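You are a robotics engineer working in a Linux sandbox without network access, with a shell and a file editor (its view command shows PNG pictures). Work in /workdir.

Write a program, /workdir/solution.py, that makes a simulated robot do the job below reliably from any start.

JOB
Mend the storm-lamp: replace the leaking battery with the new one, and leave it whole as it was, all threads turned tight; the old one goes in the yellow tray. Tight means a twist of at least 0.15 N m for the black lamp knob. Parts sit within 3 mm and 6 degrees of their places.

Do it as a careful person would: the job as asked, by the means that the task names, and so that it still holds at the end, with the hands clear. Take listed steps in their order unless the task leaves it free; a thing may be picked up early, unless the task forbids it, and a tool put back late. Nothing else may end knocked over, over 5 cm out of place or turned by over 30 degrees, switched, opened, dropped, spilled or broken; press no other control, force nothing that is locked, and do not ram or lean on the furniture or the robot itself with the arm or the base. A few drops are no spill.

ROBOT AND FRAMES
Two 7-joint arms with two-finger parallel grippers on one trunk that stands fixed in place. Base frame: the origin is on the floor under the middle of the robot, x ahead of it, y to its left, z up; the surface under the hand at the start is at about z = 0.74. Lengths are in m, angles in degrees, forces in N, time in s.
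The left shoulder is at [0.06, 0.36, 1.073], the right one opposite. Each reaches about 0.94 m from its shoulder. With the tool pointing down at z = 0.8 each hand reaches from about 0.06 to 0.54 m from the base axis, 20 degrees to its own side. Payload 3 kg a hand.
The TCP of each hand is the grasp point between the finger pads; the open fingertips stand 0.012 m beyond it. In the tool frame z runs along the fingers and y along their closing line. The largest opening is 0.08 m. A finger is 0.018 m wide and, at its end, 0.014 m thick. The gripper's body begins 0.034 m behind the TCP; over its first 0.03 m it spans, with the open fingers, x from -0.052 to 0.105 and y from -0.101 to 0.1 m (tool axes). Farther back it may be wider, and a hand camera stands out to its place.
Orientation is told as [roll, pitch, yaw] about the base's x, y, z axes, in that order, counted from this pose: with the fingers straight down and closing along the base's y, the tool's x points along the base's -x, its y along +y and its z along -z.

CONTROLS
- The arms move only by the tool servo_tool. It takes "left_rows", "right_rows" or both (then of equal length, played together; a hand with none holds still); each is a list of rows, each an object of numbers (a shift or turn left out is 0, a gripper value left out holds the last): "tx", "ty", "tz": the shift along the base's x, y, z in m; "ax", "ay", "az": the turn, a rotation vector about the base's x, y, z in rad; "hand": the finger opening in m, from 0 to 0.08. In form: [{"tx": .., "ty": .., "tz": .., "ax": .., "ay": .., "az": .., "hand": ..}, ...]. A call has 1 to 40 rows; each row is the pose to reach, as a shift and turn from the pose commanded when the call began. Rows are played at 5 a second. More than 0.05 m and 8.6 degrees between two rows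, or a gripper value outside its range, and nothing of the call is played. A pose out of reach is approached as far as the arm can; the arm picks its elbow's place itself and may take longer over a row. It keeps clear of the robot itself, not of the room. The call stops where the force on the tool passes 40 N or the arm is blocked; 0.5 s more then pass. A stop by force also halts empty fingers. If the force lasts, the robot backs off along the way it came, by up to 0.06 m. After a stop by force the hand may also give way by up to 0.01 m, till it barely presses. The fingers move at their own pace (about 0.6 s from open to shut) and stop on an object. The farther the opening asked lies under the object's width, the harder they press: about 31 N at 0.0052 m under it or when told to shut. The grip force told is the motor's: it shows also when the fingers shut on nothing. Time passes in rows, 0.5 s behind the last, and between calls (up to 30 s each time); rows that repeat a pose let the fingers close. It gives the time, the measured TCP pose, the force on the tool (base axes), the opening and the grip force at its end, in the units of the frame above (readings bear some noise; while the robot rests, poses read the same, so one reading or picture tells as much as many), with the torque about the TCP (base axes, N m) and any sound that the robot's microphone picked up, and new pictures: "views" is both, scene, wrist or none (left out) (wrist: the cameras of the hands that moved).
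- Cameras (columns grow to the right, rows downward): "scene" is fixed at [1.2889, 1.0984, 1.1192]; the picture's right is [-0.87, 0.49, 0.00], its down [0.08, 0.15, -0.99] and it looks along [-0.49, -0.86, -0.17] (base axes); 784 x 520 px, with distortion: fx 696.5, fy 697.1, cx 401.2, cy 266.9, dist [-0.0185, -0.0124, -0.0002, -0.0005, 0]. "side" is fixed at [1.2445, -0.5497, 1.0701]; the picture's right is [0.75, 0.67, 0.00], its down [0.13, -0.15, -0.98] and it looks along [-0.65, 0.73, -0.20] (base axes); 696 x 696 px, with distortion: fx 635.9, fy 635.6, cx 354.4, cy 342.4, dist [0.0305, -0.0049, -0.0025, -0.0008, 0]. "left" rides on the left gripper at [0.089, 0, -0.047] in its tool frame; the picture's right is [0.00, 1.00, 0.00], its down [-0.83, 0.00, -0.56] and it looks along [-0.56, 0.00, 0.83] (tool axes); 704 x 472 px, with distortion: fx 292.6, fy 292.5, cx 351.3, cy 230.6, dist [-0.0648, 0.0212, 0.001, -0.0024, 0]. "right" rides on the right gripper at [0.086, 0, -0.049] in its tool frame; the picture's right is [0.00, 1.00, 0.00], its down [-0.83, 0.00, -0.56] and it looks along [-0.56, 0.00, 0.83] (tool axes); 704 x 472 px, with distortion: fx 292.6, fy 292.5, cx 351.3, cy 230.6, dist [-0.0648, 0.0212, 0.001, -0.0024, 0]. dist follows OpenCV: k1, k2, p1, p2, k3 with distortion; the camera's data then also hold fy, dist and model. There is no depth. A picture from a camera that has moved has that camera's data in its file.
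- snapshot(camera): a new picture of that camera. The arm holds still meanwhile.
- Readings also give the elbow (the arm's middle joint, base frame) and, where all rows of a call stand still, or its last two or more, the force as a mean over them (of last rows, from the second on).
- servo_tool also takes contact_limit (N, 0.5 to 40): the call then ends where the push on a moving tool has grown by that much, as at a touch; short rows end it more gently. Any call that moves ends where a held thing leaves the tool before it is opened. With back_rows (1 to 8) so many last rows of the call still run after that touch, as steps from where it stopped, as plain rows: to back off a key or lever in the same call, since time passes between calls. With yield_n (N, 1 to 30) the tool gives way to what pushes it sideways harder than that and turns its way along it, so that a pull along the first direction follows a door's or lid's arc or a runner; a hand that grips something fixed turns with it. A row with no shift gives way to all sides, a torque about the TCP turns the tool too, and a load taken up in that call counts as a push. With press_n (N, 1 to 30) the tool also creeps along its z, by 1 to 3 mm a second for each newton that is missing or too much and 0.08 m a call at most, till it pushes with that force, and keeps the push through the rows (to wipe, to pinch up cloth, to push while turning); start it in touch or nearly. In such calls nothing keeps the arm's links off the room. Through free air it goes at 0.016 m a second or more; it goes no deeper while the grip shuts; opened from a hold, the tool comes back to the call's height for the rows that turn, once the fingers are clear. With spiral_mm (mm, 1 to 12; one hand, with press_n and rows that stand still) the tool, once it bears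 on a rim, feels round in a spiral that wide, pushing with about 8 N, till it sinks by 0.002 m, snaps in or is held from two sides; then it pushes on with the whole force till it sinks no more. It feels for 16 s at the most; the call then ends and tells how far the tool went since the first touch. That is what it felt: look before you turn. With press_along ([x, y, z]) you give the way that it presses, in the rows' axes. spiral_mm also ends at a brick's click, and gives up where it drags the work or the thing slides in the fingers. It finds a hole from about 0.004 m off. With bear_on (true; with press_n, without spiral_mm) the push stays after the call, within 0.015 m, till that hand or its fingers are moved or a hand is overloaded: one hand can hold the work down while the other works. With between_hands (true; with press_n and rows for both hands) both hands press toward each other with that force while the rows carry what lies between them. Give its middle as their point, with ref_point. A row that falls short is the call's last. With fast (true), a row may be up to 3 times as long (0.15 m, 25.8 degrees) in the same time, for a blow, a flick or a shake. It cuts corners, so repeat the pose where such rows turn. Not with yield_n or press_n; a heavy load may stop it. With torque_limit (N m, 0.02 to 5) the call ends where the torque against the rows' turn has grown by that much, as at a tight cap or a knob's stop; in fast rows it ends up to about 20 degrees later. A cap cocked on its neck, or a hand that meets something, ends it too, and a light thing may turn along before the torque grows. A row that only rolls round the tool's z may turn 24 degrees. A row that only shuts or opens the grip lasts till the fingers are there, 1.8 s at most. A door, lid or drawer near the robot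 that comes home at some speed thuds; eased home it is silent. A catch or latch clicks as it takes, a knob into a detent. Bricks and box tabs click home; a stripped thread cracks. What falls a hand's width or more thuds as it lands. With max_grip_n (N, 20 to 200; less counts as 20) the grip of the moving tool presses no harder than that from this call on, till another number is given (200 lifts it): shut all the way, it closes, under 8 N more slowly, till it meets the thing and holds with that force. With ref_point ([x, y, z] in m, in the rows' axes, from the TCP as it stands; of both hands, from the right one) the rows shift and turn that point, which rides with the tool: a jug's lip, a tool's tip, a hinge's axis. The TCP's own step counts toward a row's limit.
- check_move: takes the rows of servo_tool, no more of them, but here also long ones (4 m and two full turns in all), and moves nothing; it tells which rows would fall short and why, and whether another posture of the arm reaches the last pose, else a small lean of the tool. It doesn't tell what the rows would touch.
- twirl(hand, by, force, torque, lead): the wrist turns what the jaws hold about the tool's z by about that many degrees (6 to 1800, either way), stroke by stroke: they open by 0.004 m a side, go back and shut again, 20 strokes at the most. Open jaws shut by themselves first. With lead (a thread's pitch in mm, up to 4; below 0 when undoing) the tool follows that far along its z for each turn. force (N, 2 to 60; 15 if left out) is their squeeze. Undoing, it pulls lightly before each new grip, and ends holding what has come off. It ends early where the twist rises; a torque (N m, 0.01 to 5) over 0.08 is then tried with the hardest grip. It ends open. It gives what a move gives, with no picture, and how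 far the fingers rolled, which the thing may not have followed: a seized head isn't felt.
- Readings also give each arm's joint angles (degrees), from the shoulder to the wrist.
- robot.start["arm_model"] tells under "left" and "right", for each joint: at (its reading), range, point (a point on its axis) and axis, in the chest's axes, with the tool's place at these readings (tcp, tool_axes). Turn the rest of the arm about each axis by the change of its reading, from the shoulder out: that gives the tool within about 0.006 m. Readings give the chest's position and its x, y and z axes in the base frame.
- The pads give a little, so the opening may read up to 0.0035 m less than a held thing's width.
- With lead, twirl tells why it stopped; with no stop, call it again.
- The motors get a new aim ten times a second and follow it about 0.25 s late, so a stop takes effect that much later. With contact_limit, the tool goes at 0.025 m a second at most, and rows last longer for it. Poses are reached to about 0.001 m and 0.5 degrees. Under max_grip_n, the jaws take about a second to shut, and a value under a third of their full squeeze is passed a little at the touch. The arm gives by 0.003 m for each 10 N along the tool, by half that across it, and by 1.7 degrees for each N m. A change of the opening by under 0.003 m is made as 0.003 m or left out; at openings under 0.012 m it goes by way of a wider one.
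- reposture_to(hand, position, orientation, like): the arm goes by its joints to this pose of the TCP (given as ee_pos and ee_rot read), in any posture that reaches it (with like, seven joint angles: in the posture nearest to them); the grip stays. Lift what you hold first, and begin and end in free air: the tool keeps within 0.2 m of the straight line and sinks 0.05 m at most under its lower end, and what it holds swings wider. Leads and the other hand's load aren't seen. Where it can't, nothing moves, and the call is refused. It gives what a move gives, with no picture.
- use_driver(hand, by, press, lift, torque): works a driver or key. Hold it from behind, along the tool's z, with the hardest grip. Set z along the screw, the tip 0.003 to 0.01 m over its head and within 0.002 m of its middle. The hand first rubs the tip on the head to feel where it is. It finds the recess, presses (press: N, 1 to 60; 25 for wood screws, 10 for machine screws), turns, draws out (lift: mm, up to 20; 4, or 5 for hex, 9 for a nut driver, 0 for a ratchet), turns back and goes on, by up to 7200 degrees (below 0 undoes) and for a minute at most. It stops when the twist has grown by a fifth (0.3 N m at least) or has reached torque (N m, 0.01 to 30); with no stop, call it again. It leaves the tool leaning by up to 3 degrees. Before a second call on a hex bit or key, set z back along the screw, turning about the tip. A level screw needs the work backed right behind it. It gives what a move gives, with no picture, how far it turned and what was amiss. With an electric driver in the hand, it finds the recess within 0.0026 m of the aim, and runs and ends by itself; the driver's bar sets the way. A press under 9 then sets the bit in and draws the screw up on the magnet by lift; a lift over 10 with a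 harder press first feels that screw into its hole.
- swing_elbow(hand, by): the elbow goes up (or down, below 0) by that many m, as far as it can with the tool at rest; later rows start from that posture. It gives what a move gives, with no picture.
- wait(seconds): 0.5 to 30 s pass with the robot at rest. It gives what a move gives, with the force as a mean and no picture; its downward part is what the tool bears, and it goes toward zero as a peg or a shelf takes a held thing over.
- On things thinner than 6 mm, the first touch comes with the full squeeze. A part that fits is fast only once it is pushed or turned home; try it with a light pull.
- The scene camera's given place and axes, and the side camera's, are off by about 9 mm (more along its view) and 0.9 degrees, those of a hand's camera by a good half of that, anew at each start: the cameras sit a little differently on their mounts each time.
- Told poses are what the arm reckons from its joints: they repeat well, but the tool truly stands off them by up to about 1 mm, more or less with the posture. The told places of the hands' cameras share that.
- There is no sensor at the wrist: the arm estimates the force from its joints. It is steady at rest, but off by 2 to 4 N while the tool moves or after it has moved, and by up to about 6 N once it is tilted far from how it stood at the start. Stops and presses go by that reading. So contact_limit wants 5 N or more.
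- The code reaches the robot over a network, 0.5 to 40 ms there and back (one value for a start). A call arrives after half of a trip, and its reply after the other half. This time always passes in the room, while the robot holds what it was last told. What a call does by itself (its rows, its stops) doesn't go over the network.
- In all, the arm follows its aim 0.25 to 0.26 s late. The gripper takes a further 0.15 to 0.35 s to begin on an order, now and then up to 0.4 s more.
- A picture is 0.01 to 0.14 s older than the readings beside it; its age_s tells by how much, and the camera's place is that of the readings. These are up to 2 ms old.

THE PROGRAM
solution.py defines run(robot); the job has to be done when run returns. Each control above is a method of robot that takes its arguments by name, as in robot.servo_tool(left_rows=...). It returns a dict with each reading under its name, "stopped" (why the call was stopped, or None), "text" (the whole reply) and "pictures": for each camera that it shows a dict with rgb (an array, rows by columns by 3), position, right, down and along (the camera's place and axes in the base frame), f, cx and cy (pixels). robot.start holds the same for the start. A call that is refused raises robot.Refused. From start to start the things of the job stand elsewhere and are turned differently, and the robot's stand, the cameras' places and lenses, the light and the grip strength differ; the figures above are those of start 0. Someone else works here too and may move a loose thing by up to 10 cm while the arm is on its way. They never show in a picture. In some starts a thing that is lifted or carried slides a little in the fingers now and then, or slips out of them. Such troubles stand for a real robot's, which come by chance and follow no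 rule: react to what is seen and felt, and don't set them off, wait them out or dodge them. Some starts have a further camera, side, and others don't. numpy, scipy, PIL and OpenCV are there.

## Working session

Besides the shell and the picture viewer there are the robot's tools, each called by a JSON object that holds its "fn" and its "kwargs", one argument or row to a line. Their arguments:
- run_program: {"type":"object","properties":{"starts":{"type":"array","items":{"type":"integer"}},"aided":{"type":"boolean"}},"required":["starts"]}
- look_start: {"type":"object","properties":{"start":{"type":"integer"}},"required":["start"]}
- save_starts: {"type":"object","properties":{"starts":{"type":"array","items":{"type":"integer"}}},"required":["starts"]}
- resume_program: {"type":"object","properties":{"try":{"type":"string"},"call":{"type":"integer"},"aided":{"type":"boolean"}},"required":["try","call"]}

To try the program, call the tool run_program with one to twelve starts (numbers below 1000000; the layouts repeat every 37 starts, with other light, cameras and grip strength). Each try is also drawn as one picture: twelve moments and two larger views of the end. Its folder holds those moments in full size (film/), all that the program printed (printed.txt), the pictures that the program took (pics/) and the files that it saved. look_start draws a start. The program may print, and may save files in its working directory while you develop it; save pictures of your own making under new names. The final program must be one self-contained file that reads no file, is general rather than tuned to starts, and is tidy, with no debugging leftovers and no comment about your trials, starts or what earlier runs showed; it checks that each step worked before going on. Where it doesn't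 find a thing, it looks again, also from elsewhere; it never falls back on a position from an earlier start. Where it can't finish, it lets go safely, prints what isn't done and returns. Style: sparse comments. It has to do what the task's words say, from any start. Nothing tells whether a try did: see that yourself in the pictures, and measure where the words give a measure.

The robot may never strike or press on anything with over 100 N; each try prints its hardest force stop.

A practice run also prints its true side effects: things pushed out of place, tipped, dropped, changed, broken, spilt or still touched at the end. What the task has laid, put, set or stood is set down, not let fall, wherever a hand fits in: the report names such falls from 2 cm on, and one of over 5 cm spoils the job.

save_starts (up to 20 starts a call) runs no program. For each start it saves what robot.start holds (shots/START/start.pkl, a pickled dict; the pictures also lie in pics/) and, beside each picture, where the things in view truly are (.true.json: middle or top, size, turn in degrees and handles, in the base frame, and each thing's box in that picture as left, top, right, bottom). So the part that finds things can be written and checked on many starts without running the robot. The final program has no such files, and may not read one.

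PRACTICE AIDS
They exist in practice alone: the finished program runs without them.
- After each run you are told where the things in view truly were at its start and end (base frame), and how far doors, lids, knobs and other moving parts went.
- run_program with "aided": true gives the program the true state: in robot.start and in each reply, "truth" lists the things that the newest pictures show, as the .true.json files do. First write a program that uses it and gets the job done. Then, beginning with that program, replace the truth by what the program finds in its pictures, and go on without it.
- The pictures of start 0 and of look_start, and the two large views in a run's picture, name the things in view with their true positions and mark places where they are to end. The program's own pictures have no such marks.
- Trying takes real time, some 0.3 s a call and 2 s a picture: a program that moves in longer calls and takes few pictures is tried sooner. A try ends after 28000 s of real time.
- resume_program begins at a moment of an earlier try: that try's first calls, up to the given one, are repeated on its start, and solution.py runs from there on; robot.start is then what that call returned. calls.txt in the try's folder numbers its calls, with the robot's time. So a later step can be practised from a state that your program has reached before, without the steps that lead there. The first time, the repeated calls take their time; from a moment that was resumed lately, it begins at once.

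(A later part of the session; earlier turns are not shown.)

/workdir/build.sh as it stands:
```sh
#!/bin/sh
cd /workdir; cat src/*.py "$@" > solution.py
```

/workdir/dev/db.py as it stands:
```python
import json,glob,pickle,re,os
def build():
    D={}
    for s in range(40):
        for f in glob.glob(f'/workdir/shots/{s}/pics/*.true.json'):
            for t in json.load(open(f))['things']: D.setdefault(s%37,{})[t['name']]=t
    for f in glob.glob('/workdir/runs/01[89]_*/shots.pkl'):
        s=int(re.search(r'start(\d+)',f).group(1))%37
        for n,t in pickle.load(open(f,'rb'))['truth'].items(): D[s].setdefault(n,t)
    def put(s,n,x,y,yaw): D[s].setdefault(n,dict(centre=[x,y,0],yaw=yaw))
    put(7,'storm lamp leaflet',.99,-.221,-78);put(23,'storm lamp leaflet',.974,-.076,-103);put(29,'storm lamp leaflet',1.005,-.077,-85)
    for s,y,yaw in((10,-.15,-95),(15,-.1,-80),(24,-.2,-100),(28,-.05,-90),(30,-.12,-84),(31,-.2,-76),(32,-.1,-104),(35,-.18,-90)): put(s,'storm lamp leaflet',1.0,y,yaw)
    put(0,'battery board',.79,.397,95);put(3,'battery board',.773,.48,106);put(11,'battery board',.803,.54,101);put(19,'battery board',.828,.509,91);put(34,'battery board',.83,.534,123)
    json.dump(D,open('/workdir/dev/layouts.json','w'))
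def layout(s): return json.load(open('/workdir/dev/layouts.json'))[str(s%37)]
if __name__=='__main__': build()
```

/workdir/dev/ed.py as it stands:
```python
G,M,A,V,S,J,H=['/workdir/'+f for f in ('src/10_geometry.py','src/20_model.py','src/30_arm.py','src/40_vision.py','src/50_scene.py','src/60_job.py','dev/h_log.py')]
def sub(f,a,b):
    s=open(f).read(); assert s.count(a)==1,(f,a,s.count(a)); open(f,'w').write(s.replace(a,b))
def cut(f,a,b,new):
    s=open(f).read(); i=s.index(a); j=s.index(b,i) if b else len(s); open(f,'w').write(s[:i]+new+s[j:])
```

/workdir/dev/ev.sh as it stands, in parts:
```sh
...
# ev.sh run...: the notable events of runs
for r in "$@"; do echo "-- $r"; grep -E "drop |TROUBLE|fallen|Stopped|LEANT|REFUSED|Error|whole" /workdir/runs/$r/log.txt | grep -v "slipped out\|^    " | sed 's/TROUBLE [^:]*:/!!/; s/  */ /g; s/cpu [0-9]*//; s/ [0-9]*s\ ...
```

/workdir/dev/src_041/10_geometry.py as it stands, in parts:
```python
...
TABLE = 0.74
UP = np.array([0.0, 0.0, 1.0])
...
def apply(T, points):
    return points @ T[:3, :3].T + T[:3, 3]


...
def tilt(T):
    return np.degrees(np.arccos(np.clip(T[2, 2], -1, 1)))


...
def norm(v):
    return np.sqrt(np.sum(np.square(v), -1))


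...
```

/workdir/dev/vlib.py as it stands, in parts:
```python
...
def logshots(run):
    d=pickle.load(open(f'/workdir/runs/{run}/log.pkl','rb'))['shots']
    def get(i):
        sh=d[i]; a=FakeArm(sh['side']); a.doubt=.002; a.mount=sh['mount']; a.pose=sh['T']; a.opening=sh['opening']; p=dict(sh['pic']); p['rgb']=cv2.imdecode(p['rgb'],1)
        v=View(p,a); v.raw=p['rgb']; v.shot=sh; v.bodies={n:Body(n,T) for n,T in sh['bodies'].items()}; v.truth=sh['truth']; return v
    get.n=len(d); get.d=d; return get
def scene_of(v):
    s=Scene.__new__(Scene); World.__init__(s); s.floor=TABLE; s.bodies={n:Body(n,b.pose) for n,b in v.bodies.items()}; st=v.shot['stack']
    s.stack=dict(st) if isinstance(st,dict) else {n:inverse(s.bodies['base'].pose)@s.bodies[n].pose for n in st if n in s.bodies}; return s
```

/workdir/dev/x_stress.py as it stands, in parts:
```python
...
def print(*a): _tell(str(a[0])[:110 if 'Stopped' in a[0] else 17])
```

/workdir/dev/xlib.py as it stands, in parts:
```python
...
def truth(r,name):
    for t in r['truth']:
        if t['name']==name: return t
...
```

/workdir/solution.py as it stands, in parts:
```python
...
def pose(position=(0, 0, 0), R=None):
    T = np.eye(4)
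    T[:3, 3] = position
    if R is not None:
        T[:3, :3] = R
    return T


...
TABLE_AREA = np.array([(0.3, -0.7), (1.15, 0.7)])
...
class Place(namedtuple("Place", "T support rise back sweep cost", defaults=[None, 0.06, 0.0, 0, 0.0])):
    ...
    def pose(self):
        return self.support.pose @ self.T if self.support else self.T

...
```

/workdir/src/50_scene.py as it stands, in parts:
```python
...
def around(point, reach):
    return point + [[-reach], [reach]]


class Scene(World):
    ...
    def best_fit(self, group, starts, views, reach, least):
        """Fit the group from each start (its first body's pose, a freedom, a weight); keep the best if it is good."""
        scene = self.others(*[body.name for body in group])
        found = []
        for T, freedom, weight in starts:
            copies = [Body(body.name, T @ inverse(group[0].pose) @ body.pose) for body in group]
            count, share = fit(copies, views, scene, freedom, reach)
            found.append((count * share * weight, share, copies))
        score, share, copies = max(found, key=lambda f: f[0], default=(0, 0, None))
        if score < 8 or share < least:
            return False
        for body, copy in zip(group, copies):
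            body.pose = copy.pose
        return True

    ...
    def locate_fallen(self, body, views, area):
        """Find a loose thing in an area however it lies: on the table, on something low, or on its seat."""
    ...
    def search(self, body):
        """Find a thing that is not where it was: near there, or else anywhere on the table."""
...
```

```bash
cd /workdir/dev; cp -r ../src src_043b; python - <<'E'
from ed import *
sub(S,"""            found.append((count * share * weight, share, copies))
""","""            if copies[0].foot > TABLE - 0.008:
                found.append((count * share * weight, share, copies))
""")
E
grep -h -c fallen ../runs/04*/log.txt | paste -sd' '; grep -H "fallen" ../runs/03[89]_*/log.txt ../runs/04*/log.txt | sed 's#../runs/##; s#/log.txt##' | cut -c1-170
```

```text
9 16 20 17 14 12 15 14 6 8 13 5 6 10 14 6 2 0 0 0 1 0 2 1 0 4 4 0 1 3 0 0 0 0 0 0 0 13 0 0
038_start149:[246 417s] #50 fallen True 4 old battery [ 0.1 -1.  -0.6] yaw -1 tilt 72.6/71 False [(137, 0.86)] cpu 4
038_start149:[260 443s] #54 fallen True 4 old battery [-0.1 -0.8 -0.7] yaw 1 tilt 74.8/71 False [(147, 0.89)] cpu 5
038_start149:[274 468s] #58 fallen True 4 old battery [ 0.1 -0.9 -0.5] yaw 1 tilt 73.1/71 False [(146, 0.9)] cpu 4
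038_start155:[159 256s] #30 fallen True 4 hood [-0.3 -0.3  0.5] yaw 54 tilt 0.0/0 True [(321, 0.9)] cpu 3
038_start156:[199 335s] #40 fallen True 4 housing [-1.2 -0.6  0. ] yaw -100 tilt 0.0/0 True [(540, 0.83)] cpu 6
039_start56:[342 562s] #73 fallen True 4 housing [-0.8 -0.   0. ] yaw -137 tilt 0.0/0 False [(500, 0.83)] cpu 1
040_start161:[141 230s] #25 fallen True 4 knob [-0.7  0.3  0.5] yaw -37 tilt 0.0/0 False [(77, 0.86)] cpu 9
040_start161:[197 320s] #36 fallen True 4 hood [0.1 0.4 0.5] yaw -114 tilt 0.0/0 True [(372, 0.91)] cpu 3
040_start161:[240 391s] #47 fallen True 4 globe [-0.7  0.5  0.5] yaw -114 tilt 0.0/0 True [(323, 0.73)] cpu 3
040_start161:[288 476s] #58 fallen True 4 housing [-0.4  0.8  0. ] yaw -102 tilt 0.0/0 True [(576, 0.89)] cpu 5
040_start161:[340 574s] #71 fallen True 4 old battery [ 0.3 -0.1  0. ] yaw -178 tilt 90.0/90 False [(158, 0.82)] cpu 4
040_start161:[354 597s] #75 fallen True 4 old battery [-0.2  0.1 -0. ] yaw -178 tilt 90.0/90 False [(147, 0.84)] cpu 3
040_start161:[370 624s] #79 fallen True 4 old battery [0.  0.2 0. ] yaw -178 tilt 90.0/90 False [(153, 0.87)] cpu 4
040_start161:[386 650s] #83 fallen True 4 old battery [ 0.1  0.2 -0. ] yaw -178 tilt 90.0/90 False [(149, 0.85)] cpu 4
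040_start161:[402 677s] #87 fallen True 4 old battery [ 0.   0.2 -0. ] yaw -178 tilt 90.0/90 False [(148, 0.85)] cpu 4
040_start162:[133 217s] #25 fallen True 4 knob [ 0.1 -0.2  0.5] yaw 28 tilt 180.0/180 False [(101, 0.82)] cpu 11
040_start162:[163 279s] #33 fallen True 4 knob [ 0.2 -0.9 -0.1] yaw 79 tilt 69.0/67 False [(113, 0.65)] cpu 8
040_start162:[193 341s] #41 fallen True 4 knob [ 0.5 -0.2  0.5] yaw 112 tilt 0.0/0 False [(113, 0.9)] cpu 9
040_start162:[237 416s] #52 fallen True 4 globe [-0.4 -0.9  0.5] yaw -59 tilt 0.0/0 True [(322, 0.71)] cpu 3
040_start162:[283 500s] #63 fallen True 4 housing [ 0.1 -0.9  0. ] yaw -58 tilt 0.0/0 True [(552, 0.85)] cpu 5
040_start162:[362 650s] #80 fallen True 4 old battery [-0.3  2.4  0. ] yaw -1 tilt 90.0/90 False [(121, 0.64)] cpu 2
040_start162:[398 718s] #88 fallen True 4 old battery [-0.7  1.4  0. ] yaw 152 tilt 90.0/90 False [(85, 0.5)] cpu 2
040_start162:[443 811s] #100 fallen True 4 old battery [ 3.3  2.2 -4. ] yaw -179 tilt 90.0/0 False [(92, 0.53)] cpu 2
040_start162:[482 878s] #109 fallen True 4 old battery [ 0.8 -0.3 -0. ] yaw -2 tilt 90.0/90 False [(130, 0.78)] cpu 2
040_start162:[519 937s] #117 fallen True 4 old battery [ 0.1 -0.7 -0. ] yaw -180 tilt 0.0/180 False [(128, 0.76)] cpu 1
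040_start162:[550 995s] #123 fallen True 4 old battery [ 0.5 -3.3  0. ] yaw -179 tilt 0.0/180 False [(73, 0.55)] cpu 1
040_start162:[657 1183s] #145 fallen True 4 new battery [ 0.5 -0.8  0. ] yaw -0 tilt 0.0/0 False [(124, 0.92)] cpu 2
040_start162:[774 1365s] #174 fallen True 4 globe [0.1 0.2 0.5] yaw 77 tilt 0.0/0 False [(349, 0.51)] cpu 1
040_start162:[818 1439s] #186 fallen True 4 globe [ 1.3 -0.4 -1.1] yaw 89 tilt 90.2/90 False [(271, 0.77)] cpu 2
040_start162:[829 1458s] #190 fallen True 4 globe [ 0.6  0.4 -0. ] yaw 90 tilt 90.0/90 False [(618, 0.76)] cpu 2
040_start162:[840 1476s] #194 fallen True 4 globe [ 0.7  0.1 -0. ] yaw 90 tilt 90.0/90 False [(636, 0.78)] cpu 2
040_start163:[143 234s] #26 fallen True 4 knob [-0.8 -0.4  0.5] yaw -63 tilt 0.0/0 False [(115, 0.88)] cpu 12
040_start163:[192 323s] #37 fallen True 4 hood [-0.2  0.4  0.5] yaw 50 tilt 0.0/0 True [(341, 0.84)] cpu 3
040_start163:[238 398s] #48 fallen True 4 globe [-0.4  0.8 -1. ] yaw 71 tilt 7.4/7 True [(445, 0.62)] cpu 3
040_start163:[283 478s] #59 fallen True 4 housing [-0.8  0.2  0. ] yaw 70 tilt 0.0/0 True [(511, 0.84)] cpu 5
040_start163:[353 595s] #75 fallen True 4 old battery [-8.2  1.3 -5.2] yaw 12 tilt 22.7/43 False [(110, 0.63)] cpu 5
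040_start163:[373 626s] #80 fallen True 4 old battery [-5.6  4.2 -9.4] yaw 14 tilt 87.0/43 False [(105, 0.55)] cpu 4
040_start163:[390 653s] #84 fallen True 4 old battery [-4.2  1.2 -3.5] yaw 10 tilt 71.6/43 False [(116, 0.61)] cpu 4
040_start163:[450 739s] #99 fallen True 4 old battery [-4.3  2.4 -7.2] yaw 10 tilt 92.9/43 False [(111, 0.59)] cpu 5
040_start163:[475 784s] #105 fallen True 4 old battery [-0.9  0.6 -1.8] yaw 173 tilt 88.5/90 False [(114, 0.89)] cpu 5
040_start163:[521 874s] #114 fallen True 4 old battery [-0.7  0.4  0. ] yaw 1 tilt 90.0/90 False [(128, 0.7)] cpu 3
040_start163:[556 935s] #122 fallen True 4 old battery [-1.6  0.6  0. ] yaw 0 tilt 0.0/0 False [(120, 0.76)] cpu 3
040_start163:[655 1102s] #143 fallen True 4 new battery [-0.6  0.3  0. ] yaw 1 tilt 0.0/0 False [(146, 0.89)] cpu 1
040_start163:[739 1248s] #160 fallen True 4 new battery [-0.4  0.2  0. ] yaw -0 tilt 0.0/0 False [(138, 0.88)] cpu 2
040_start163:[787 1333s] #172 fallen True 4 new battery [-1.3  0.9 -0. ] yaw 0 tilt 90.0/90 False [(153, 0.86)] cpu 2
040_start163:[818 1380s] #181 fallen True 4 new battery [-0.9  0.5  0. ] yaw 0 tilt 0.0/0 False [(129, 0.8)] cpu 1
040_start163:[939 1589s] #205 fallen True 4 globe [-1.7 -0.5  0.5] yaw 70 tilt 0.0/0 False [(321, 0.49)] cpu 2
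040_start163:[986 1675s] #217 fallen True 4 globe [-1.   0.3  0. ] yaw 90 tilt 90.0/90 False [(363, 0.65)] cpu 3
040_start163:[998 1696s] #221 fallen True 4 globe [-1.  -0.8  0. ] yaw 90 tilt 90.0/90 False [(488, 0.65)] cpu 3
040_start163:[1008 1718s] #225 fallen True 4 globe [-0.8  0.   0. ] yaw 90 tilt 90.0/90 False [(490, 0.66)] cpu 3
040_start163:[1018 1739s] #229 fallen True 4 globe [-0.9 -0.2  0. ] yaw 90 tilt 90.0/90 False [(486, 0.65)] cpu 3
040_start164:[135 221s] #25 fallen True 4 knob [-0.5 -0.1 -0.1] yaw -156 tilt 69.0/69 False [(77, 0.65)] cpu 9
040_start164:[168 291s] #33 fallen True 4 knob [-0.2 -0.1 -0.1] yaw -156 tilt 69.0/69 False [(145, 0.83)] cpu 12
040_start164:[200 350s] #41 fallen True 4 knob [-0.8 -0.6 -0.1] yaw -156 tilt 69.0/69 False [(145, 0.83)] cpu 6
040_start164:[231 407s] #49 fallen True 4 knob [-0.1 -0.5 -0.1] yaw -156 tilt 69.0/69 False [(95, 0.7)] cpu 4
040_start164:[268 472s] #57 fallen True 4 knob [ 0.4 -0.3 -0.1] yaw -156 tilt 69.0/69 False [(116, 0.66)] cpu 11
040_start164:[294 523s] #65 fallen True 4 knob [-0.8 -0.6 -0.1] yaw -155 tilt 69.0/69 False [(129, 0.75)] cpu 6
040_start164:[304 544s] #69 fallen True 4 knob [-0.9 -0.6 -0.1] yaw -156 tilt 69.0/69 False [(127, 0.74)] cpu 6
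040_start164:[332 591s] #77 fallen True 4 knob [-0.6 -0.3 -0.1] yaw -154 tilt 69.0/69 False [(129, 0.75)] cpu 6
040_start164:[360 640s] #85 fallen True 4 knob [-0.4 -0.5 -0.1] yaw -156 tilt 69.0/69 False [(127, 0.74)] cpu 7
040_start164:[391 694s] #93 fallen True 4 knob [-0.2 -0.5  0.5] yaw -81 tilt 0.0/0 False [(108, 0.87)] cpu 4
040_start164:[416 742s] #99 fallen True 4 hood [0.3 0.1 0.5] yaw -44 tilt 0.0/0 True [(295, 0.79)] cpu 3
040_start164:[551 983s] #130 fallen True 4 old battery [-0.9 -0.4 -0. ] yaw -180 tilt 0.0/0 False [(137, 0.85)] cpu 1
040_start164:[637 1130s] #147 fallen True 4 old battery [-1.  0.  0.] yaw 180 tilt 0.0/0 False [(124, 0.94)] cpu 2
040_start164:[726 1280s] #168 fallen True 4 new battery [0.4 0.9 0. ] yaw -0 tilt 0.0/0 False [(140, 0.85)] cpu 2
040_start164:[854 1494s] #198 fallen True 4 globe [-0.3 -0.2  0.5] yaw 19 tilt 0.0/0 False [(328, 0.57)] cpu 2
040_start164:[914 1602s] #214 fallen True 4 hood [ 0.2 -0.4  0.5] yaw -65 tilt 0.0/0 False [(364, 0.95)] cpu 1
040_start164:[980 1711s] #230 fallen True 4 knob [-0.3 -0.7  0.5] yaw -81 tilt 0.0/0 False [(110, 0.87)] cpu 4
040_start165:[176 286s] #35 fallen True 4 globe [ 65.6 160.3 -75.5] yaw -140 tilt 88.9/7 False [(192, 0.35)] cpu 4
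040_start165:[189 310s] #39 fallen False 4 globe [ 65.6 160.3 -75.5] yaw -140 tilt 88.9/7 False [(158, 0.23)] cpu 3
040_start165:[206 339s] #45 fallen True 6 globe [-0.9 -0.1 -1.8] yaw -66 tilt 7.6/7 True [(201, 0.77)] cpu 6
040_start165:[222 369s] #49 fallen True 4 globe [ 0.  -0.2 -0.9] yaw -64 tilt 7.8/7 True [(421, 0.63)] cpu 4
040_start165:[268 453s] #60 fallen True 4 housing [ 0.3 -0.1  0. ] yaw -60 tilt 0.0/0 True [(515, 0.84)] cpu 6
040_start165:[341 577s] #76 fallen True 4 old battery [-0.4  0.  -0. ] yaw -0 tilt 0.0/0 True [(115, 0.89)] cpu 4
040_start165:[384 648s] #89 fallen True 4 old battery [ 0.5 -0.5  0. ] yaw -0 tilt 0.0/0 False [(133, 0.76)] cpu 5
040_start165:[535 882s] #124 fallen False 4 housing [ -13.5 -233.2   12. ] yaw -64 tilt 0.0/124 False [(70, 0.14)] cpu 5
040_start165:[553 912s] #130 fallen True 6 housing [-0.9 -0.5  0.2] yaw -120 tilt 124.0/124 False [(230, 0.85)] cpu 10
040_start165:[564 941s] #134 fallen True 4 housing [-0.1 -0.6  0.2] yaw -120 tilt 124.0/124 False [(432, 0.88)] cpu 3
040_start165:[575 964s] #138 fallen True 4 housing [ 0.  -0.8  0.2] yaw -120 tilt 124.0/124 False [(419, 0.84)] cpu 3
040_start165:[586 986s] #142 fallen True 4 housing [-0.1 -0.5  0.2] yaw -120 tilt 124.0/124 False [(437, 0.87)] cpu 3
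040_start165:[596 1007s] #146 fallen True 4 housing [-0.1 -0.8  0.2] yaw -119 tilt 124.0/124 False [(431, 0.87)] cpu 4
040_start165:[606 1028s] #150 fallen True 4 housing [-0.  -0.7  0.2] yaw -120 tilt 124.0/124 False [(432, 0.87)] cpu 4
040_start166:[139 226s] #25 fallen True 4 knob [ 0.5 -0.5  0.5] yaw -139 tilt 0.0/0 True [(112, 0.8)] cpu 8
040_start166:[236 380s] #47 fallen True 4 housing [ 0.7 -0.1  0. ] yaw 125 tilt 0.0/0 True [(569, 0.87)] cpu 5
040_start166:[290 482s] #60 fallen True 4 old battery [ 0.2 -0.2  0. ] yaw -0 tilt 0.0/0 True [(119, 0.89)] cpu 4
040_start166:[347 581s] #73 fallen True 4 old battery [-0.2  0.2 -0. ] yaw 1 tilt 0.0/0 False [(121, 0.76)] cpu 4
040_start166:[389 652s] #83 fallen True 4 old battery [-0.4  0.   0. ] yaw -1 tilt 0.0/0 False [(115, 0.69)] cpu 4
040_start166:[431 725s] #94 fallen True 4 old battery [0.4 0.5 0. ] yaw 0 tilt 0.0/0 False [(116, 0.74)] cpu 4
040_start166:[555 926s] #120 fallen True 4 new battery [0.5 0.2 0. ] yaw -0 tilt 0.0/0 False [(121, 0.77)] cpu 1
040_start166:[706 1178s] #154 fallen True 4 hood ? False [(120, 0.85)] cpu 3
040_start166:[717 1202s] #158 fallen True 4 hood ? False [(171, 0.85)] cpu 3
040_start166:[727 1223s] #162 fallen True 4 hood ? False [(172, 0.86)] cpu 3
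040_start166:[737 1244s] #166 fallen True 4 hood ? False [(157, 0.79)] cpu 3
040_start166:[747 1266s] #170 fallen True 4 hood ? False [(166, 0.83)] cpu 3
040_start167:[154 250s] #30 fallen True 4 hood [ 0.7 -1.4  1. ] yaw -130 tilt 0.2/0 True [(277, 0.81)] cpu 3
040_start167:[198 322s] #41 fallen True 4 globe [0.9 0.7 1.3] yaw -133 tilt 0.9/0 True [(389, 0.57)] cpu 3
040_start167:[243 402s] #52 fallen True 4 housing [ 0.4 -1.1  2. ] yaw -140 tilt 0.0/0 True [(459, 0.72)] cpu 5
040_start167:[325 566s] #70 fallen True 4 old battery [0.3 0.6 0. ] yaw -1 tilt 0.0/0 False [(142, 0.88)] cpu 2
040_start167:[371 651s] #82 fallen True 4 old battery [ 0.7 -0.2  0. ] yaw -1 tilt 90.0/90 False [(138, 0.75)] cpu 2
040_start167:[408 703s] #92 fallen True 4 old battery [0.1 0.3 0. ] yaw -1 tilt 90.0/90 False [(151, 0.83)] cpu 3
040_start167:[439 749s] #101 fallen True 4 old battery [0.3 0.5 0. ] yaw 0 tilt 90.0/90 False [(156, 0.86)] cpu 4
040_start167:[472 809s] #109 fallen True 4 old battery [ 0.3 -0.7  0. ] yaw -0 tilt 0.0/180 False [(119, 0.8)] cpu 1
040_start167:[515 893s] #120 fallen True 4 old battery [ 1.8 -1.6  0. ] yaw -1 tilt 0.0/180 False [(99, 0.66)] cpu 2
040_start167:[561 978s] #132 fallen True 4 old battery [ 0.5 -0.3  0. ] yaw 1 tilt 90.0/90 False [(94, 0.87)] cpu 4
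040_start167:[576 1010s] #137 fallen True 4 old battery [0.8 0.4 0. ] yaw 0 tilt 90.0/90 False [(134, 0.79)] cpu 2
040_start167:[609 1069s] #145 fallen True 4 old battery ? False [(123, 0.8)] cpu 1
040_start167:[690 1218s] #161 fallen True 4 new battery [ 0.  -0.3  0. ] yaw 0 tilt 0.0/0 False [(105, 0.9)] cpu 3
040_start167:[796 1404s] #187 fallen True 4 globe [0.5 0.2 0.5] yaw 131 tilt 0.0/0 False [(360, 0.56)] cpu 3
040_start167:[883 1560s] #209 fallen True 4 knob [ 0.6 -0.1  0.5] yaw -135 tilt 0.0/0 False [(110, 0.88)] cpu 9
040_start168:[166 253s] #30 fallen True 4 hood [ 0.6 -0.5  1. ] yaw -131 tilt 0.0/0 True [(337, 0.86)] cpu 4
040_start168:[213 333s] #41 fallen True 4 globe [1.  0.  0.5] yaw -133 tilt 0.0/0 True [(253, 0.61)] cpu 3
040_start168:[288 466s] #59 fallen True 4 old battery [ 0.6  0.1 -0. ] yaw -3 tilt 90.0/90 False [(144, 0.78)] cpu 4
040_start168:[316 514s] #67 fallen True 4 old battery [0.6 0.1 0. ] yaw -180 tilt 90.0/90 False [(146, 0.81)] cpu 3
040_start168:[349 574s] #75 fallen True 4 old battery [ 0.8 -0.6  0. ] yaw 1 tilt 0.0/0 False [(120, 0.8)] cpu 3
040_start168:[441 721s] #96 fallen True 4 new battery [ 1.1 -0.9  0. ] yaw -0 tilt 0.0/0 False [(136, 0.91)] cpu 1
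040_start168:[489 804s] #108 fallen True 4 new battery [ 0.1 -0.7 -0. ] yaw 180 tilt 90.0/90 False [(144, 0.8)] cpu 1
040_start168:[527 873s] #116 fallen True 4 new battery [ 0.7 -0.8  0. ] yaw -0 tilt 0.0/0 False [(136, 0.88)] cpu 1
040_start168:[592 963s] #132 fallen True 4 housing [0.8 0.3 0. ] yaw -131 tilt 0.0/0 False [(501, 0.81)] cpu 3
040_start168:[685 1120s] #154 fallen True 4 hood [ 1.2 -0.7  0.5] yaw -153 tilt 0.0/0 False [(265, 0.95)] cpu 3
040_start168:[691 1134s] #156 fallen True 2 hood [ 1.1 -0.3  0.5] yaw -154 tilt 0.0/0 False [(158, 0.92)] cpu 1
040_start168:[696 1146s] #158 fallen True 2 hood [ 1.  -0.3  0.5] yaw -154 tilt 0.0/0 False [(159, 0.93)] cpu 1
040_start168:[701 1158s] #160 fallen True 2 hood [ 1.  -0.4  0.5] yaw -154 tilt 0.0/0 False [(160, 0.93)] cpu 1
040_start168:[706 1170s] #162 fallen True 2 hood [ 1.1 -0.4  0.5] yaw -154 tilt 0.0/0 False [(156, 0.91)] cpu 1
041_start169:[186 295s] #35 fallen True 4 globe [ 1.2 -0.3  0.5] yaw -131 tilt 0.0/0 True [(299, 0.66)] cpu 2
041_start169:[239 392s] #46 fallen True 4 housing [ 0.7 -0.1 -0. ] yaw -127 tilt 0.0/0 True [(541, 0.86)] cpu 4
041_start169:[370 625s] #74 fallen True 4 new battery [ 1.1 -0.7  0. ] yaw -0 tilt 0.0/0 False [(126, 0.8)] cpu 1
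041_start169:[461 773s] #96 fallen True 4 housing [ 0.8 -0.   0. ] yaw -44 tilt 0.0/0 False [(425, 0.82)] cpu 4
041_start169:[525 892s] #112 fallen True 4 globe [-0.   0.5  0.5] yaw -130 tilt 0.0/0 False [(383, 0.58)] cpu 1
041_start169:[607 1035s] #128 fallen True 4 hood [ 1.4 -0.7  0.5] yaw -126 tilt 0.0/0 False [(373, 0.97)] cpu 1
041_start170:[167 262s] #30 fallen True 4 hood [ 0.3 -0.1  0.9] yaw -50 tilt 0.1/0 True [(353, 0.87)] cpu 3
041_start170:[212 335s] #41 fallen True 4 globe [1.3 0.2 0.5] yaw -52 tilt 0.0/0 True [(318, 0.69)] cpu 3
041_start170:[234 375s] #47 fallen True 4 globe [ 0.9 -0.1  0.5] yaw -47 tilt 0.0/0 True [(331, 0.72)] cpu 3
041_start170:[311 512s] #65 fallen True 4 old battery [ 1.3 -1.5 -2.7] yaw -172 tilt 22.3/68 False [(121, 0.64)] cpu 4
041_start170:[439 721s] #95 fallen True 4 new battery [ 0.7 -0.  -0. ] yaw 0 tilt 0.0/0 False [(119, 0.9)] cpu 2
041_start170:[536 873s] #116 fallen True 4 housing [ 0.7 -0.7  0. ] yaw -53 tilt 0.0/0 False [(527, 0.85)] cpu 4
041_start170:[604 1008s] #133 fallen True 4 globe [ 0.7 -0.2  0.5] yaw -47 tilt 0.0/0 False [(378, 0.57)] cpu 1
041_start170:[696 1172s] #154 fallen True 4 knob [ 0.5 -0.5  0.5] yaw 39 tilt 0.0/0 False [(117, 0.9)] cpu 11
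041_start171:[168 260s] #30 fallen True 4 hood [-0.4 -0.8  0.5] yaw 110 tilt 0.0/0 True [(312, 0.86)] cpu 2
041_start171:[217 341s] #41 fallen True 4 globe [-0.2 -1.3 -0.4] yaw 114 tilt 7.7/7 True [(413, 0.57)] cpu 2
041_start171:[267 429s] #52 fallen True 4 housing [-0.2 -0.9  0. ] yaw 106 tilt 0.0/0 True [(540, 0.88)] cpu 4
041_start171:[342 562s] #68 fallen True 4 old battery [-0.7  0.   1. ] yaw 0 tilt 0.0/0 False [(144, 0.91)] cpu 4
041_start171:[440 721s] #89 fallen True 4 new battery [ 0.2 -1.   0. ] yaw -178 tilt 90.0/90 False [(145, 0.79)] cpu 2
041_start171:[457 753s] #94 fallen True 4 new battery [ 0.2 -0.4 -0. ] yaw 2 tilt 90.0/90 False [(148, 0.85)] cpu 2
041_start171:[488 804s] #102 fallen True 4 new battery [-0.3  0.  -0. ] yaw -0 tilt 0.0/0 False [(123, 0.78)] cpu 1
041_start171:[514 853s] #108 fallen True 4 new battery [ 0.4  1.2 -0. ] yaw -1 tilt 90.0/90 False [(97, 0.5)] cpu 1
041_start171:[550 915s] #116 fallen True 4 new battery [-0.1 -0.7  0. ] yaw 0 tilt 0.0/0 False [(150, 0.93)] cpu 1
041_start171:[642 1058s] #135 fallen True 4 housing [1.4 0.4 0. ] yaw 98 tilt 0.0/0 False [(395, 0.61)] cpu 2
041_start171:[724 1207s] #153 fallen True 4 globe [-0.4 -1.8  0.5] yaw 109 tilt 0.0/0 False [(345, 0.54)] cpu 2
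041_start171:[789 1332s] #169 fallen True 4 hood [-0.5 -0.5  0.5] yaw 110 tilt 0.0/0 False [(361, 0.96)] cpu 1
041_start171:[859 1443s] #186 fallen True 4 knob [ 0.  -0.5  0.5] yaw -161 tilt 0.0/0 False [(106, 0.87)] cpu 10
041_start172:[162 247s] #30 fallen True 4 hood [ 0.2 -0.2  0.5] yaw 68 tilt 0.0/0 True [(338, 0.87)] cpu 2
041_start172:[209 318s] #41 fallen True 4 globe [-0.1 -0.5  0.5] yaw 64 tilt 0.0/0 True [(251, 0.58)] cpu 2
041_start172:[256 399s] #52 fallen True 4 housing [ 0.7 -0.   0. ] yaw 65 tilt 0.0/0 True [(531, 0.86)] cpu 5
041_start172:[369 590s] #78 fallen True 4 new battery [-0.1 -0.9  0. ] yaw -0 tilt 0.0/0 False [(118, 0.9)] cpu 2
041_start172:[532 860s] #117 fallen True 4 knob [ 0.3 -0.6  0.5] yaw -116 tilt 0.0/0 False [(112, 0.9)] cpu 10
041_start173:[158 254s] #30 fallen True 4 hood [0.7 0.3 0.9] yaw -131 tilt 0.1/0 True [(331, 0.8)] cpu 2
041_start173:[254 430s] #53 fallen True 4 old battery [ 0.5  0.1 -0.5] yaw 179 tilt 3.1/3 False [(133, 0.84)] cpu 3
041_start173:[358 604s] #75 fallen True 4 new battery [-0.2  0.8  0. ] yaw -0 tilt 0.0/0 False [(125, 0.91)] cpu 2
041_start173:[441 731s] #97 fallen True 4 housing [-0.4  0.4  0. ] yaw -138 tilt 0.0/0 False [(545, 0.83)] cpu 1
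041_start173:[509 861s] #113 fallen True 4 globe [0.5 0.7 0.5] yaw -50 tilt 0.0/0 False [(348, 0.54)] cpu 2
041_start173:[574 978s] #129 fallen True 4 hood [ 0.1 -0.1  0.5] yaw -131 tilt 0.0/0 False [(359, 0.95)] cpu 1
041_start174:[161 254s] #30 fallen True 4 hood [-0.6 -0.8  0.8] yaw -121 tilt 0.2/0 True [(324, 0.89)] cpu 2
041_start174:[226 363s] #46 fallen True 4 housing [-0.7 -0.8  0. ] yaw -124 tilt 0.0/0 True [(533, 0.84)] cpu 4
041_start174:[283 477s] #59 fallen True 4 old battery [-0.4 -0.5 -0.3] yaw 177 tilt 17.8/19 False [(145, 0.86)] cpu 4
041_start174:[375 624s] #80 fallen True 4 new battery [-0.8 -0.9  0. ] yaw 0 tilt 0.0/0 False [(127, 0.89)] cpu 1
041_start174:[396 666s] #87 fallen True 4 new battery [-0.4 -1.1  0. ] yaw -180 tilt 90.0/90 False [(160, 0.91)] cpu 1
041_start174:[431 735s] #95 fallen True 4 new battery [ 0.3  0.1 -0. ] yaw 180 tilt 90.0/90 False [(155, 0.89)] cpu 1
041_start174:[447 764s] #100 fallen True 4 new battery [0.3 0.5 0. ] yaw 180 tilt 90.0/90 False [(162, 0.9)] cpu 1
041_start174:[462 793s] #105 fallen True 4 new battery [0.3 0.3 0. ] yaw 180 tilt 90.0/90 False [(157, 0.9)] cpu 1
041_start174:[477 821s] #110 fallen True 4 new battery [ 0.2  0.3 -0. ] yaw -0 tilt 90.0/90 False [(154, 0.88)] cpu 1
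041_start174:[507 875s] #118 fallen True 4 new battery [-0.6 -0.  -0. ] yaw 1 tilt 0.0/0 False [(133, 0.87)] cpu 1
041_start175:[182 298s] #35 fallen True 4 globe [-0.3 -0.8  0.5] yaw -74 tilt 0.0/0 True [(284, 0.61)] cpu 2
041_start175:[232 395s] #46 fallen True 4 housing [ 0.6 -0.4  0. ] yaw -74 tilt 0.0/0 True [(514, 0.87)] cpu 4
041_start175:[300 527s] #62 fallen True 4 old battery [ 0.1 -2.  -0.6] yaw 175 tilt 24.9/26 False [(138, 0.81)] cpu 4
041_start175:[416 722s] #88 fallen True 4 new battery [ 0.3 -1.3 -0. ] yaw -0 tilt 0.0/0 False [(132, 0.84)] cpu 1
041_start175:[488 846s] #107 fallen True 4 new battery [ 0.6 -0.4  0. ] yaw -0 tilt 0.0/0 False [(138, 0.85)] cpu 2
041_start175:[588 996s] #131 fallen True 4 housing [ 0.1 -0.6  0. ] yaw -73 tilt 0.0/0 False [(480, 0.76)] cpu 2
041_start175:[661 1134s] #147 fallen True 4 globe [-0.1 -1.   0.5] yaw -74 tilt 0.0/0 False [(385, 0.61)] cpu 1
041_start175:[706 1220s] #159 fallen True 4 globe [ 0.4 -0.3  0. ] yaw 89 tilt 90.0/90 False [(443, 0.64)] cpu 2
041_start175:[737 1273s] #167 fallen True 4 globe [ 0.  -1.   0.5] yaw 27 tilt 0.0/0 False [(365, 0.58)] cpu 1
041_start175:[778 1356s] #178 fallen True 4 hood [-0.1 -0.8  0.5] yaw -76 tilt 0.0/0 False [(352, 0.95)] cpu 1
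041_start175:[822 1424s] #190 fallen True 4 hood ? False [(131, 0.9)] cpu 2
041_start175:[880 1527s] #200 fallen True 4 hood [ 0.7 -0.8  0.1] yaw 123 tilt 180.0/180 False [(167, 0.81)] cpu 2
041_start175:[934 1624s] #210 fallen True 4 hood [ 0.6 -0.3  0.1] yaw 123 tilt 180.0/180 False [(179, 0.88)] cpu 2
041_start175:[987 1719s] #220 fallen True 4 hood [ 0.7 -0.7  0.1] yaw 121 tilt 180.0/180 False [(184, 0.9)] cpu 2
041_start176:[179 278s] #35 fallen True 4 globe [-1.6  0.5  0.5] yaw 59 tilt 0.0/0 True [(291, 0.61)] cpu 2
041_start176:[226 364s] #46 fallen True 4 housing [-1.1  0.5  0. ] yaw 60 tilt 0.0/0 True [(531, 0.85)] cpu 5
041_start176:[330 550s] #70 fallen True 4 new battery [-1.   0.7 -0. ] yaw 0 tilt 0.0/0 False [(145, 0.87)] cpu 1
041_start176:[473 802s] #101 fallen True 4 hood [-0.9  0.7  0.5] yaw 15 tilt 0.0/0 False [(355, 0.9)] cpu 2
041_start176:[542 916s] #117 fallen True 4 knob [-1.4 -0.4  0.5] yaw 84 tilt 180.0/180 False [(130, 0.73)] cpu 10
041_start176:[574 985s] #125 fallen True 4 knob [-0.5  0.1 -0.1] yaw 156 tilt 69.0/69 False [(118, 0.66)] cpu 11
042_start200:[157 249s] #30 fallen True 4 hood ? True [(257, 0.62)] cpu 2
042_start200:[440 718s] #94 fallen True 4 knob ? False [(138, 0.8)] cpu 11
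042_start204:[390 657s] #86 fallen True 4 knob ? False [(106, 0.79)] cpu 8
042_start206:[345 568s] #74 fallen True 4 globe ? False [(517, 0.67)] cpu 4
042_start206:[378 629s] #82 fallen True 4 globe ? False [(372, 0.56)] cpu 1
042_start207:[202 327s] #40 fallen True 4 housing ? True [(543, 0.85)] cpu 6
042_start209:[314 504s] #66 fallen True 4 new battery ? False [(150, 0.83)] cpu 2
042_start209:[353 562s] #76 fallen True 4 new battery ? False [(110, 0.7)] cpu 1
042_start209:[381 604s] #84 fallen True 4 new battery ? False [(137, 0.84)] cpu 1
042_start209:[411 660s] #92 fallen True 4 new battery ? False [(131, 0.84)] cpu 1
042_start210:[284 492s] #58 fallen True 4 new battery ? False [(127, 0.85)] cpu 2
042_start210:[433 752s] #94 fallen True 4 knob ? False [(124, 0.71)] cpu 12
042_start210:[461 806s] #102 fallen True 4 knob ? False [(125, 0.76)] cpu 6
042_start210:[487 853s] #110 fallen True 4 knob ? False [(101, 0.83)] cpu 6
043_start212:[197 328s] #40 fallen True 4 housing ? True [(555, 0.85)] cpu 5
043_start213:[294 479s] #62 fallen True 4 new battery ? False [(163, 0.85)] cpu 4
043_start213:[314 521s] #68 fallen True 4 new battery ? False [(133, 0.77)] cpu 2
043_start213:[345 571s] #77 fallen True 4 new battery ? False [(130, 0.83)] cpu 1
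043_start221:[347 568s] #75 fallen False 4 globe ? False [(130, 0.28)] cpu 3
043_start221:[366 597s] #81 fallen True 6 globe ? False [(130, 0.51)] cpu 5
043_start221:[375 616s] #85 fallen True 4 globe ? False [(264, 0.43)] cpu 2
043_start221:[394 653s] #90 fallen False 4 globe ? False [(176, 0.29)] cpu 1
043_start221:[412 681s] #96 fallen True 6 globe ? False [(132, 0.49)] cpu 5
043_start221:[423 702s] #100 fallen True 4 globe ? False [(228, 0.52)] cpu 2
043_start221:[438 728s] #104 fallen True 4 globe ? False [(233, 0.32)] cpu 2
043_start221:[451 753s] #109 fallen True 4 globe ? False [(234, 0.49)] cpu 2
043_start221:[471 784s] #116 fallen True 4 globe ? False [(232, 0.36)] cpu 2
043_start221:[484 808s] #121 fallen True 4 globe ? False [(245, 0.45)] cpu 2
043_start221:[510 854s] #129 fallen True 4 globe ? False [(226, 0.52)] cpu 2
043_start221:[521 879s] #133 fallen True 4 globe ? False [(231, 0.46)] cpu 2
043_start221:[600 1007s] #149 fallen True 4 globe ? False [(209, 0.52)] cpu 2
```

```bash
cd /workdir/dev; cat > reg.py <<'E'
from vlib import *
n=bad=0
for run in sys.argv[1:]:
    g=logshots(run)
    for line in open(f'/workdir/runs/{run}/log.txt'):
        m=re.search(r'#(\d+) fallen True (\d) ([a-z ]+?) \[',line)
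        if not m: continue
        last,k,name=int(m[1]),int(m[2]),m[3]
        V=[g(i) for i in range(last-k+1,last+1)]; s=scene_of(V[-1]); s.stack.pop(name,None); b=s.bodies[name]
        t=[v.truth[name] for v in V if name in v.truth]
        if not t: continue
        t=t[-1]; ok=s.locate_fallen(b,V,around(b.xy,.2)); e=(apply(b.pose,t['size'][2]/2*UP)-t['centre'])*1000; n+=1
        dt=min(abs(tilt(b.pose)-t['tilt']),abs(180-tilt(b.pose)-t['tilt']))
        if not ok or norm(e)>3 or dt>8: bad+=1; print(run,last,name,ok,e,round(tilt(b.pose)),t['tilt'],'| was',line.split(name)[1][:50],flush=True)
print(n,bad)
E
export OMP_NUM_THREADS=1; (python reg.py 041_start169 041_start170 041_start171 041_start172 038_start149 > /tmp/r1.txt 2>&1 &) ; python reg.py 041_start173 041_start174 041_start175 041_start176 040_start163 > /tmp/r2.txt 2>&1; sleep 20; cat /tmp/r1.txt /tmp/r2.txt
```

```text
041_start170 65 old battery True [ 1.3  -1.46 -2.67] 22 68 | was  [ 1.3 -1.5 -2.7] yaw -172 tilt 22.3/68 False [(12
35 1
040_start163 75 old battery True [-8.18  1.25 -5.15] 23 43 | was  [-8.2  1.3 -5.2] yaw 12 tilt 22.7/43 False [(110,
040_start163 80 old battery True [0.03 1.67 0.35] 34 43 | was  [-5.6  4.2 -9.4] yaw 14 tilt 87.0/43 False [(105,
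040_start163 84 old battery True [-4.21  1.19 -3.38] 109 43 | was  [-4.2  1.2 -3.5] yaw 10 tilt 71.6/43 False [(116,
040_start163 99 old battery True [-5.37  1.17 -4.52] 112 43 | was  [-4.3  2.4 -7.2] yaw 10 tilt 92.9/43 False [(111,
55 4
```

```bash
cd /workdir/dev; cat > r221.py <<'E'
from vlib import *
g=logshots('043_start221')
for last,k,area in ((75,4,None),(81,6,TABLE_AREA),(96,6,TABLE_AREA)):
    V=[g(i) for i in range(last-k+1,last+1)]; s=scene_of(V[-1]); s.stack.pop('globe',None); b=s.bodies['globe']
    ok=s.locate_fallen(b,V,around(b.xy,.2) if area is None else area); print(last,ok,b.pose[:3,3].round(3).tolist(),round(tilt(b.pose)),b.foot)
E
python r221.py; python fake.py 3 | tail -3; cd ..; ./build.sh; python -c "import solution; print('ok')"; python -m pyflakes solution.py 2>&1 | head; wc solution.py
```

```text
75 False [0.703, 0.217, 0.74] 0 0.74
81 True [0.546, -0.168, 0.74] 0 0.7399999999999998
96 True [0.802, 0.425, 0.761] 77 0.7329685293023113
3 ok 319 calls 23 s [3, 3, 1, 1, 3, 0, 3, 1, 0, 3, 0, 1, 1, 3, 0] [] 
      kno270:0.42 kno270:0.42 kno:0.49>0.11 hoo:0.06>0.1 glo:0.15>0.14 hou:0.33>0.28 old:0.34>0.19+ old*:0.07>0.79 new:0.33>0.4 new:0.75>0.34 hou:0.28>0.33 glo:0.14>0.15 hoo:0.05>0.06 kno:0.11>0.11 kno-270:0.49
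ok
python3.13: No module named pyflakes
 1833 11015 90609 solution.py
```

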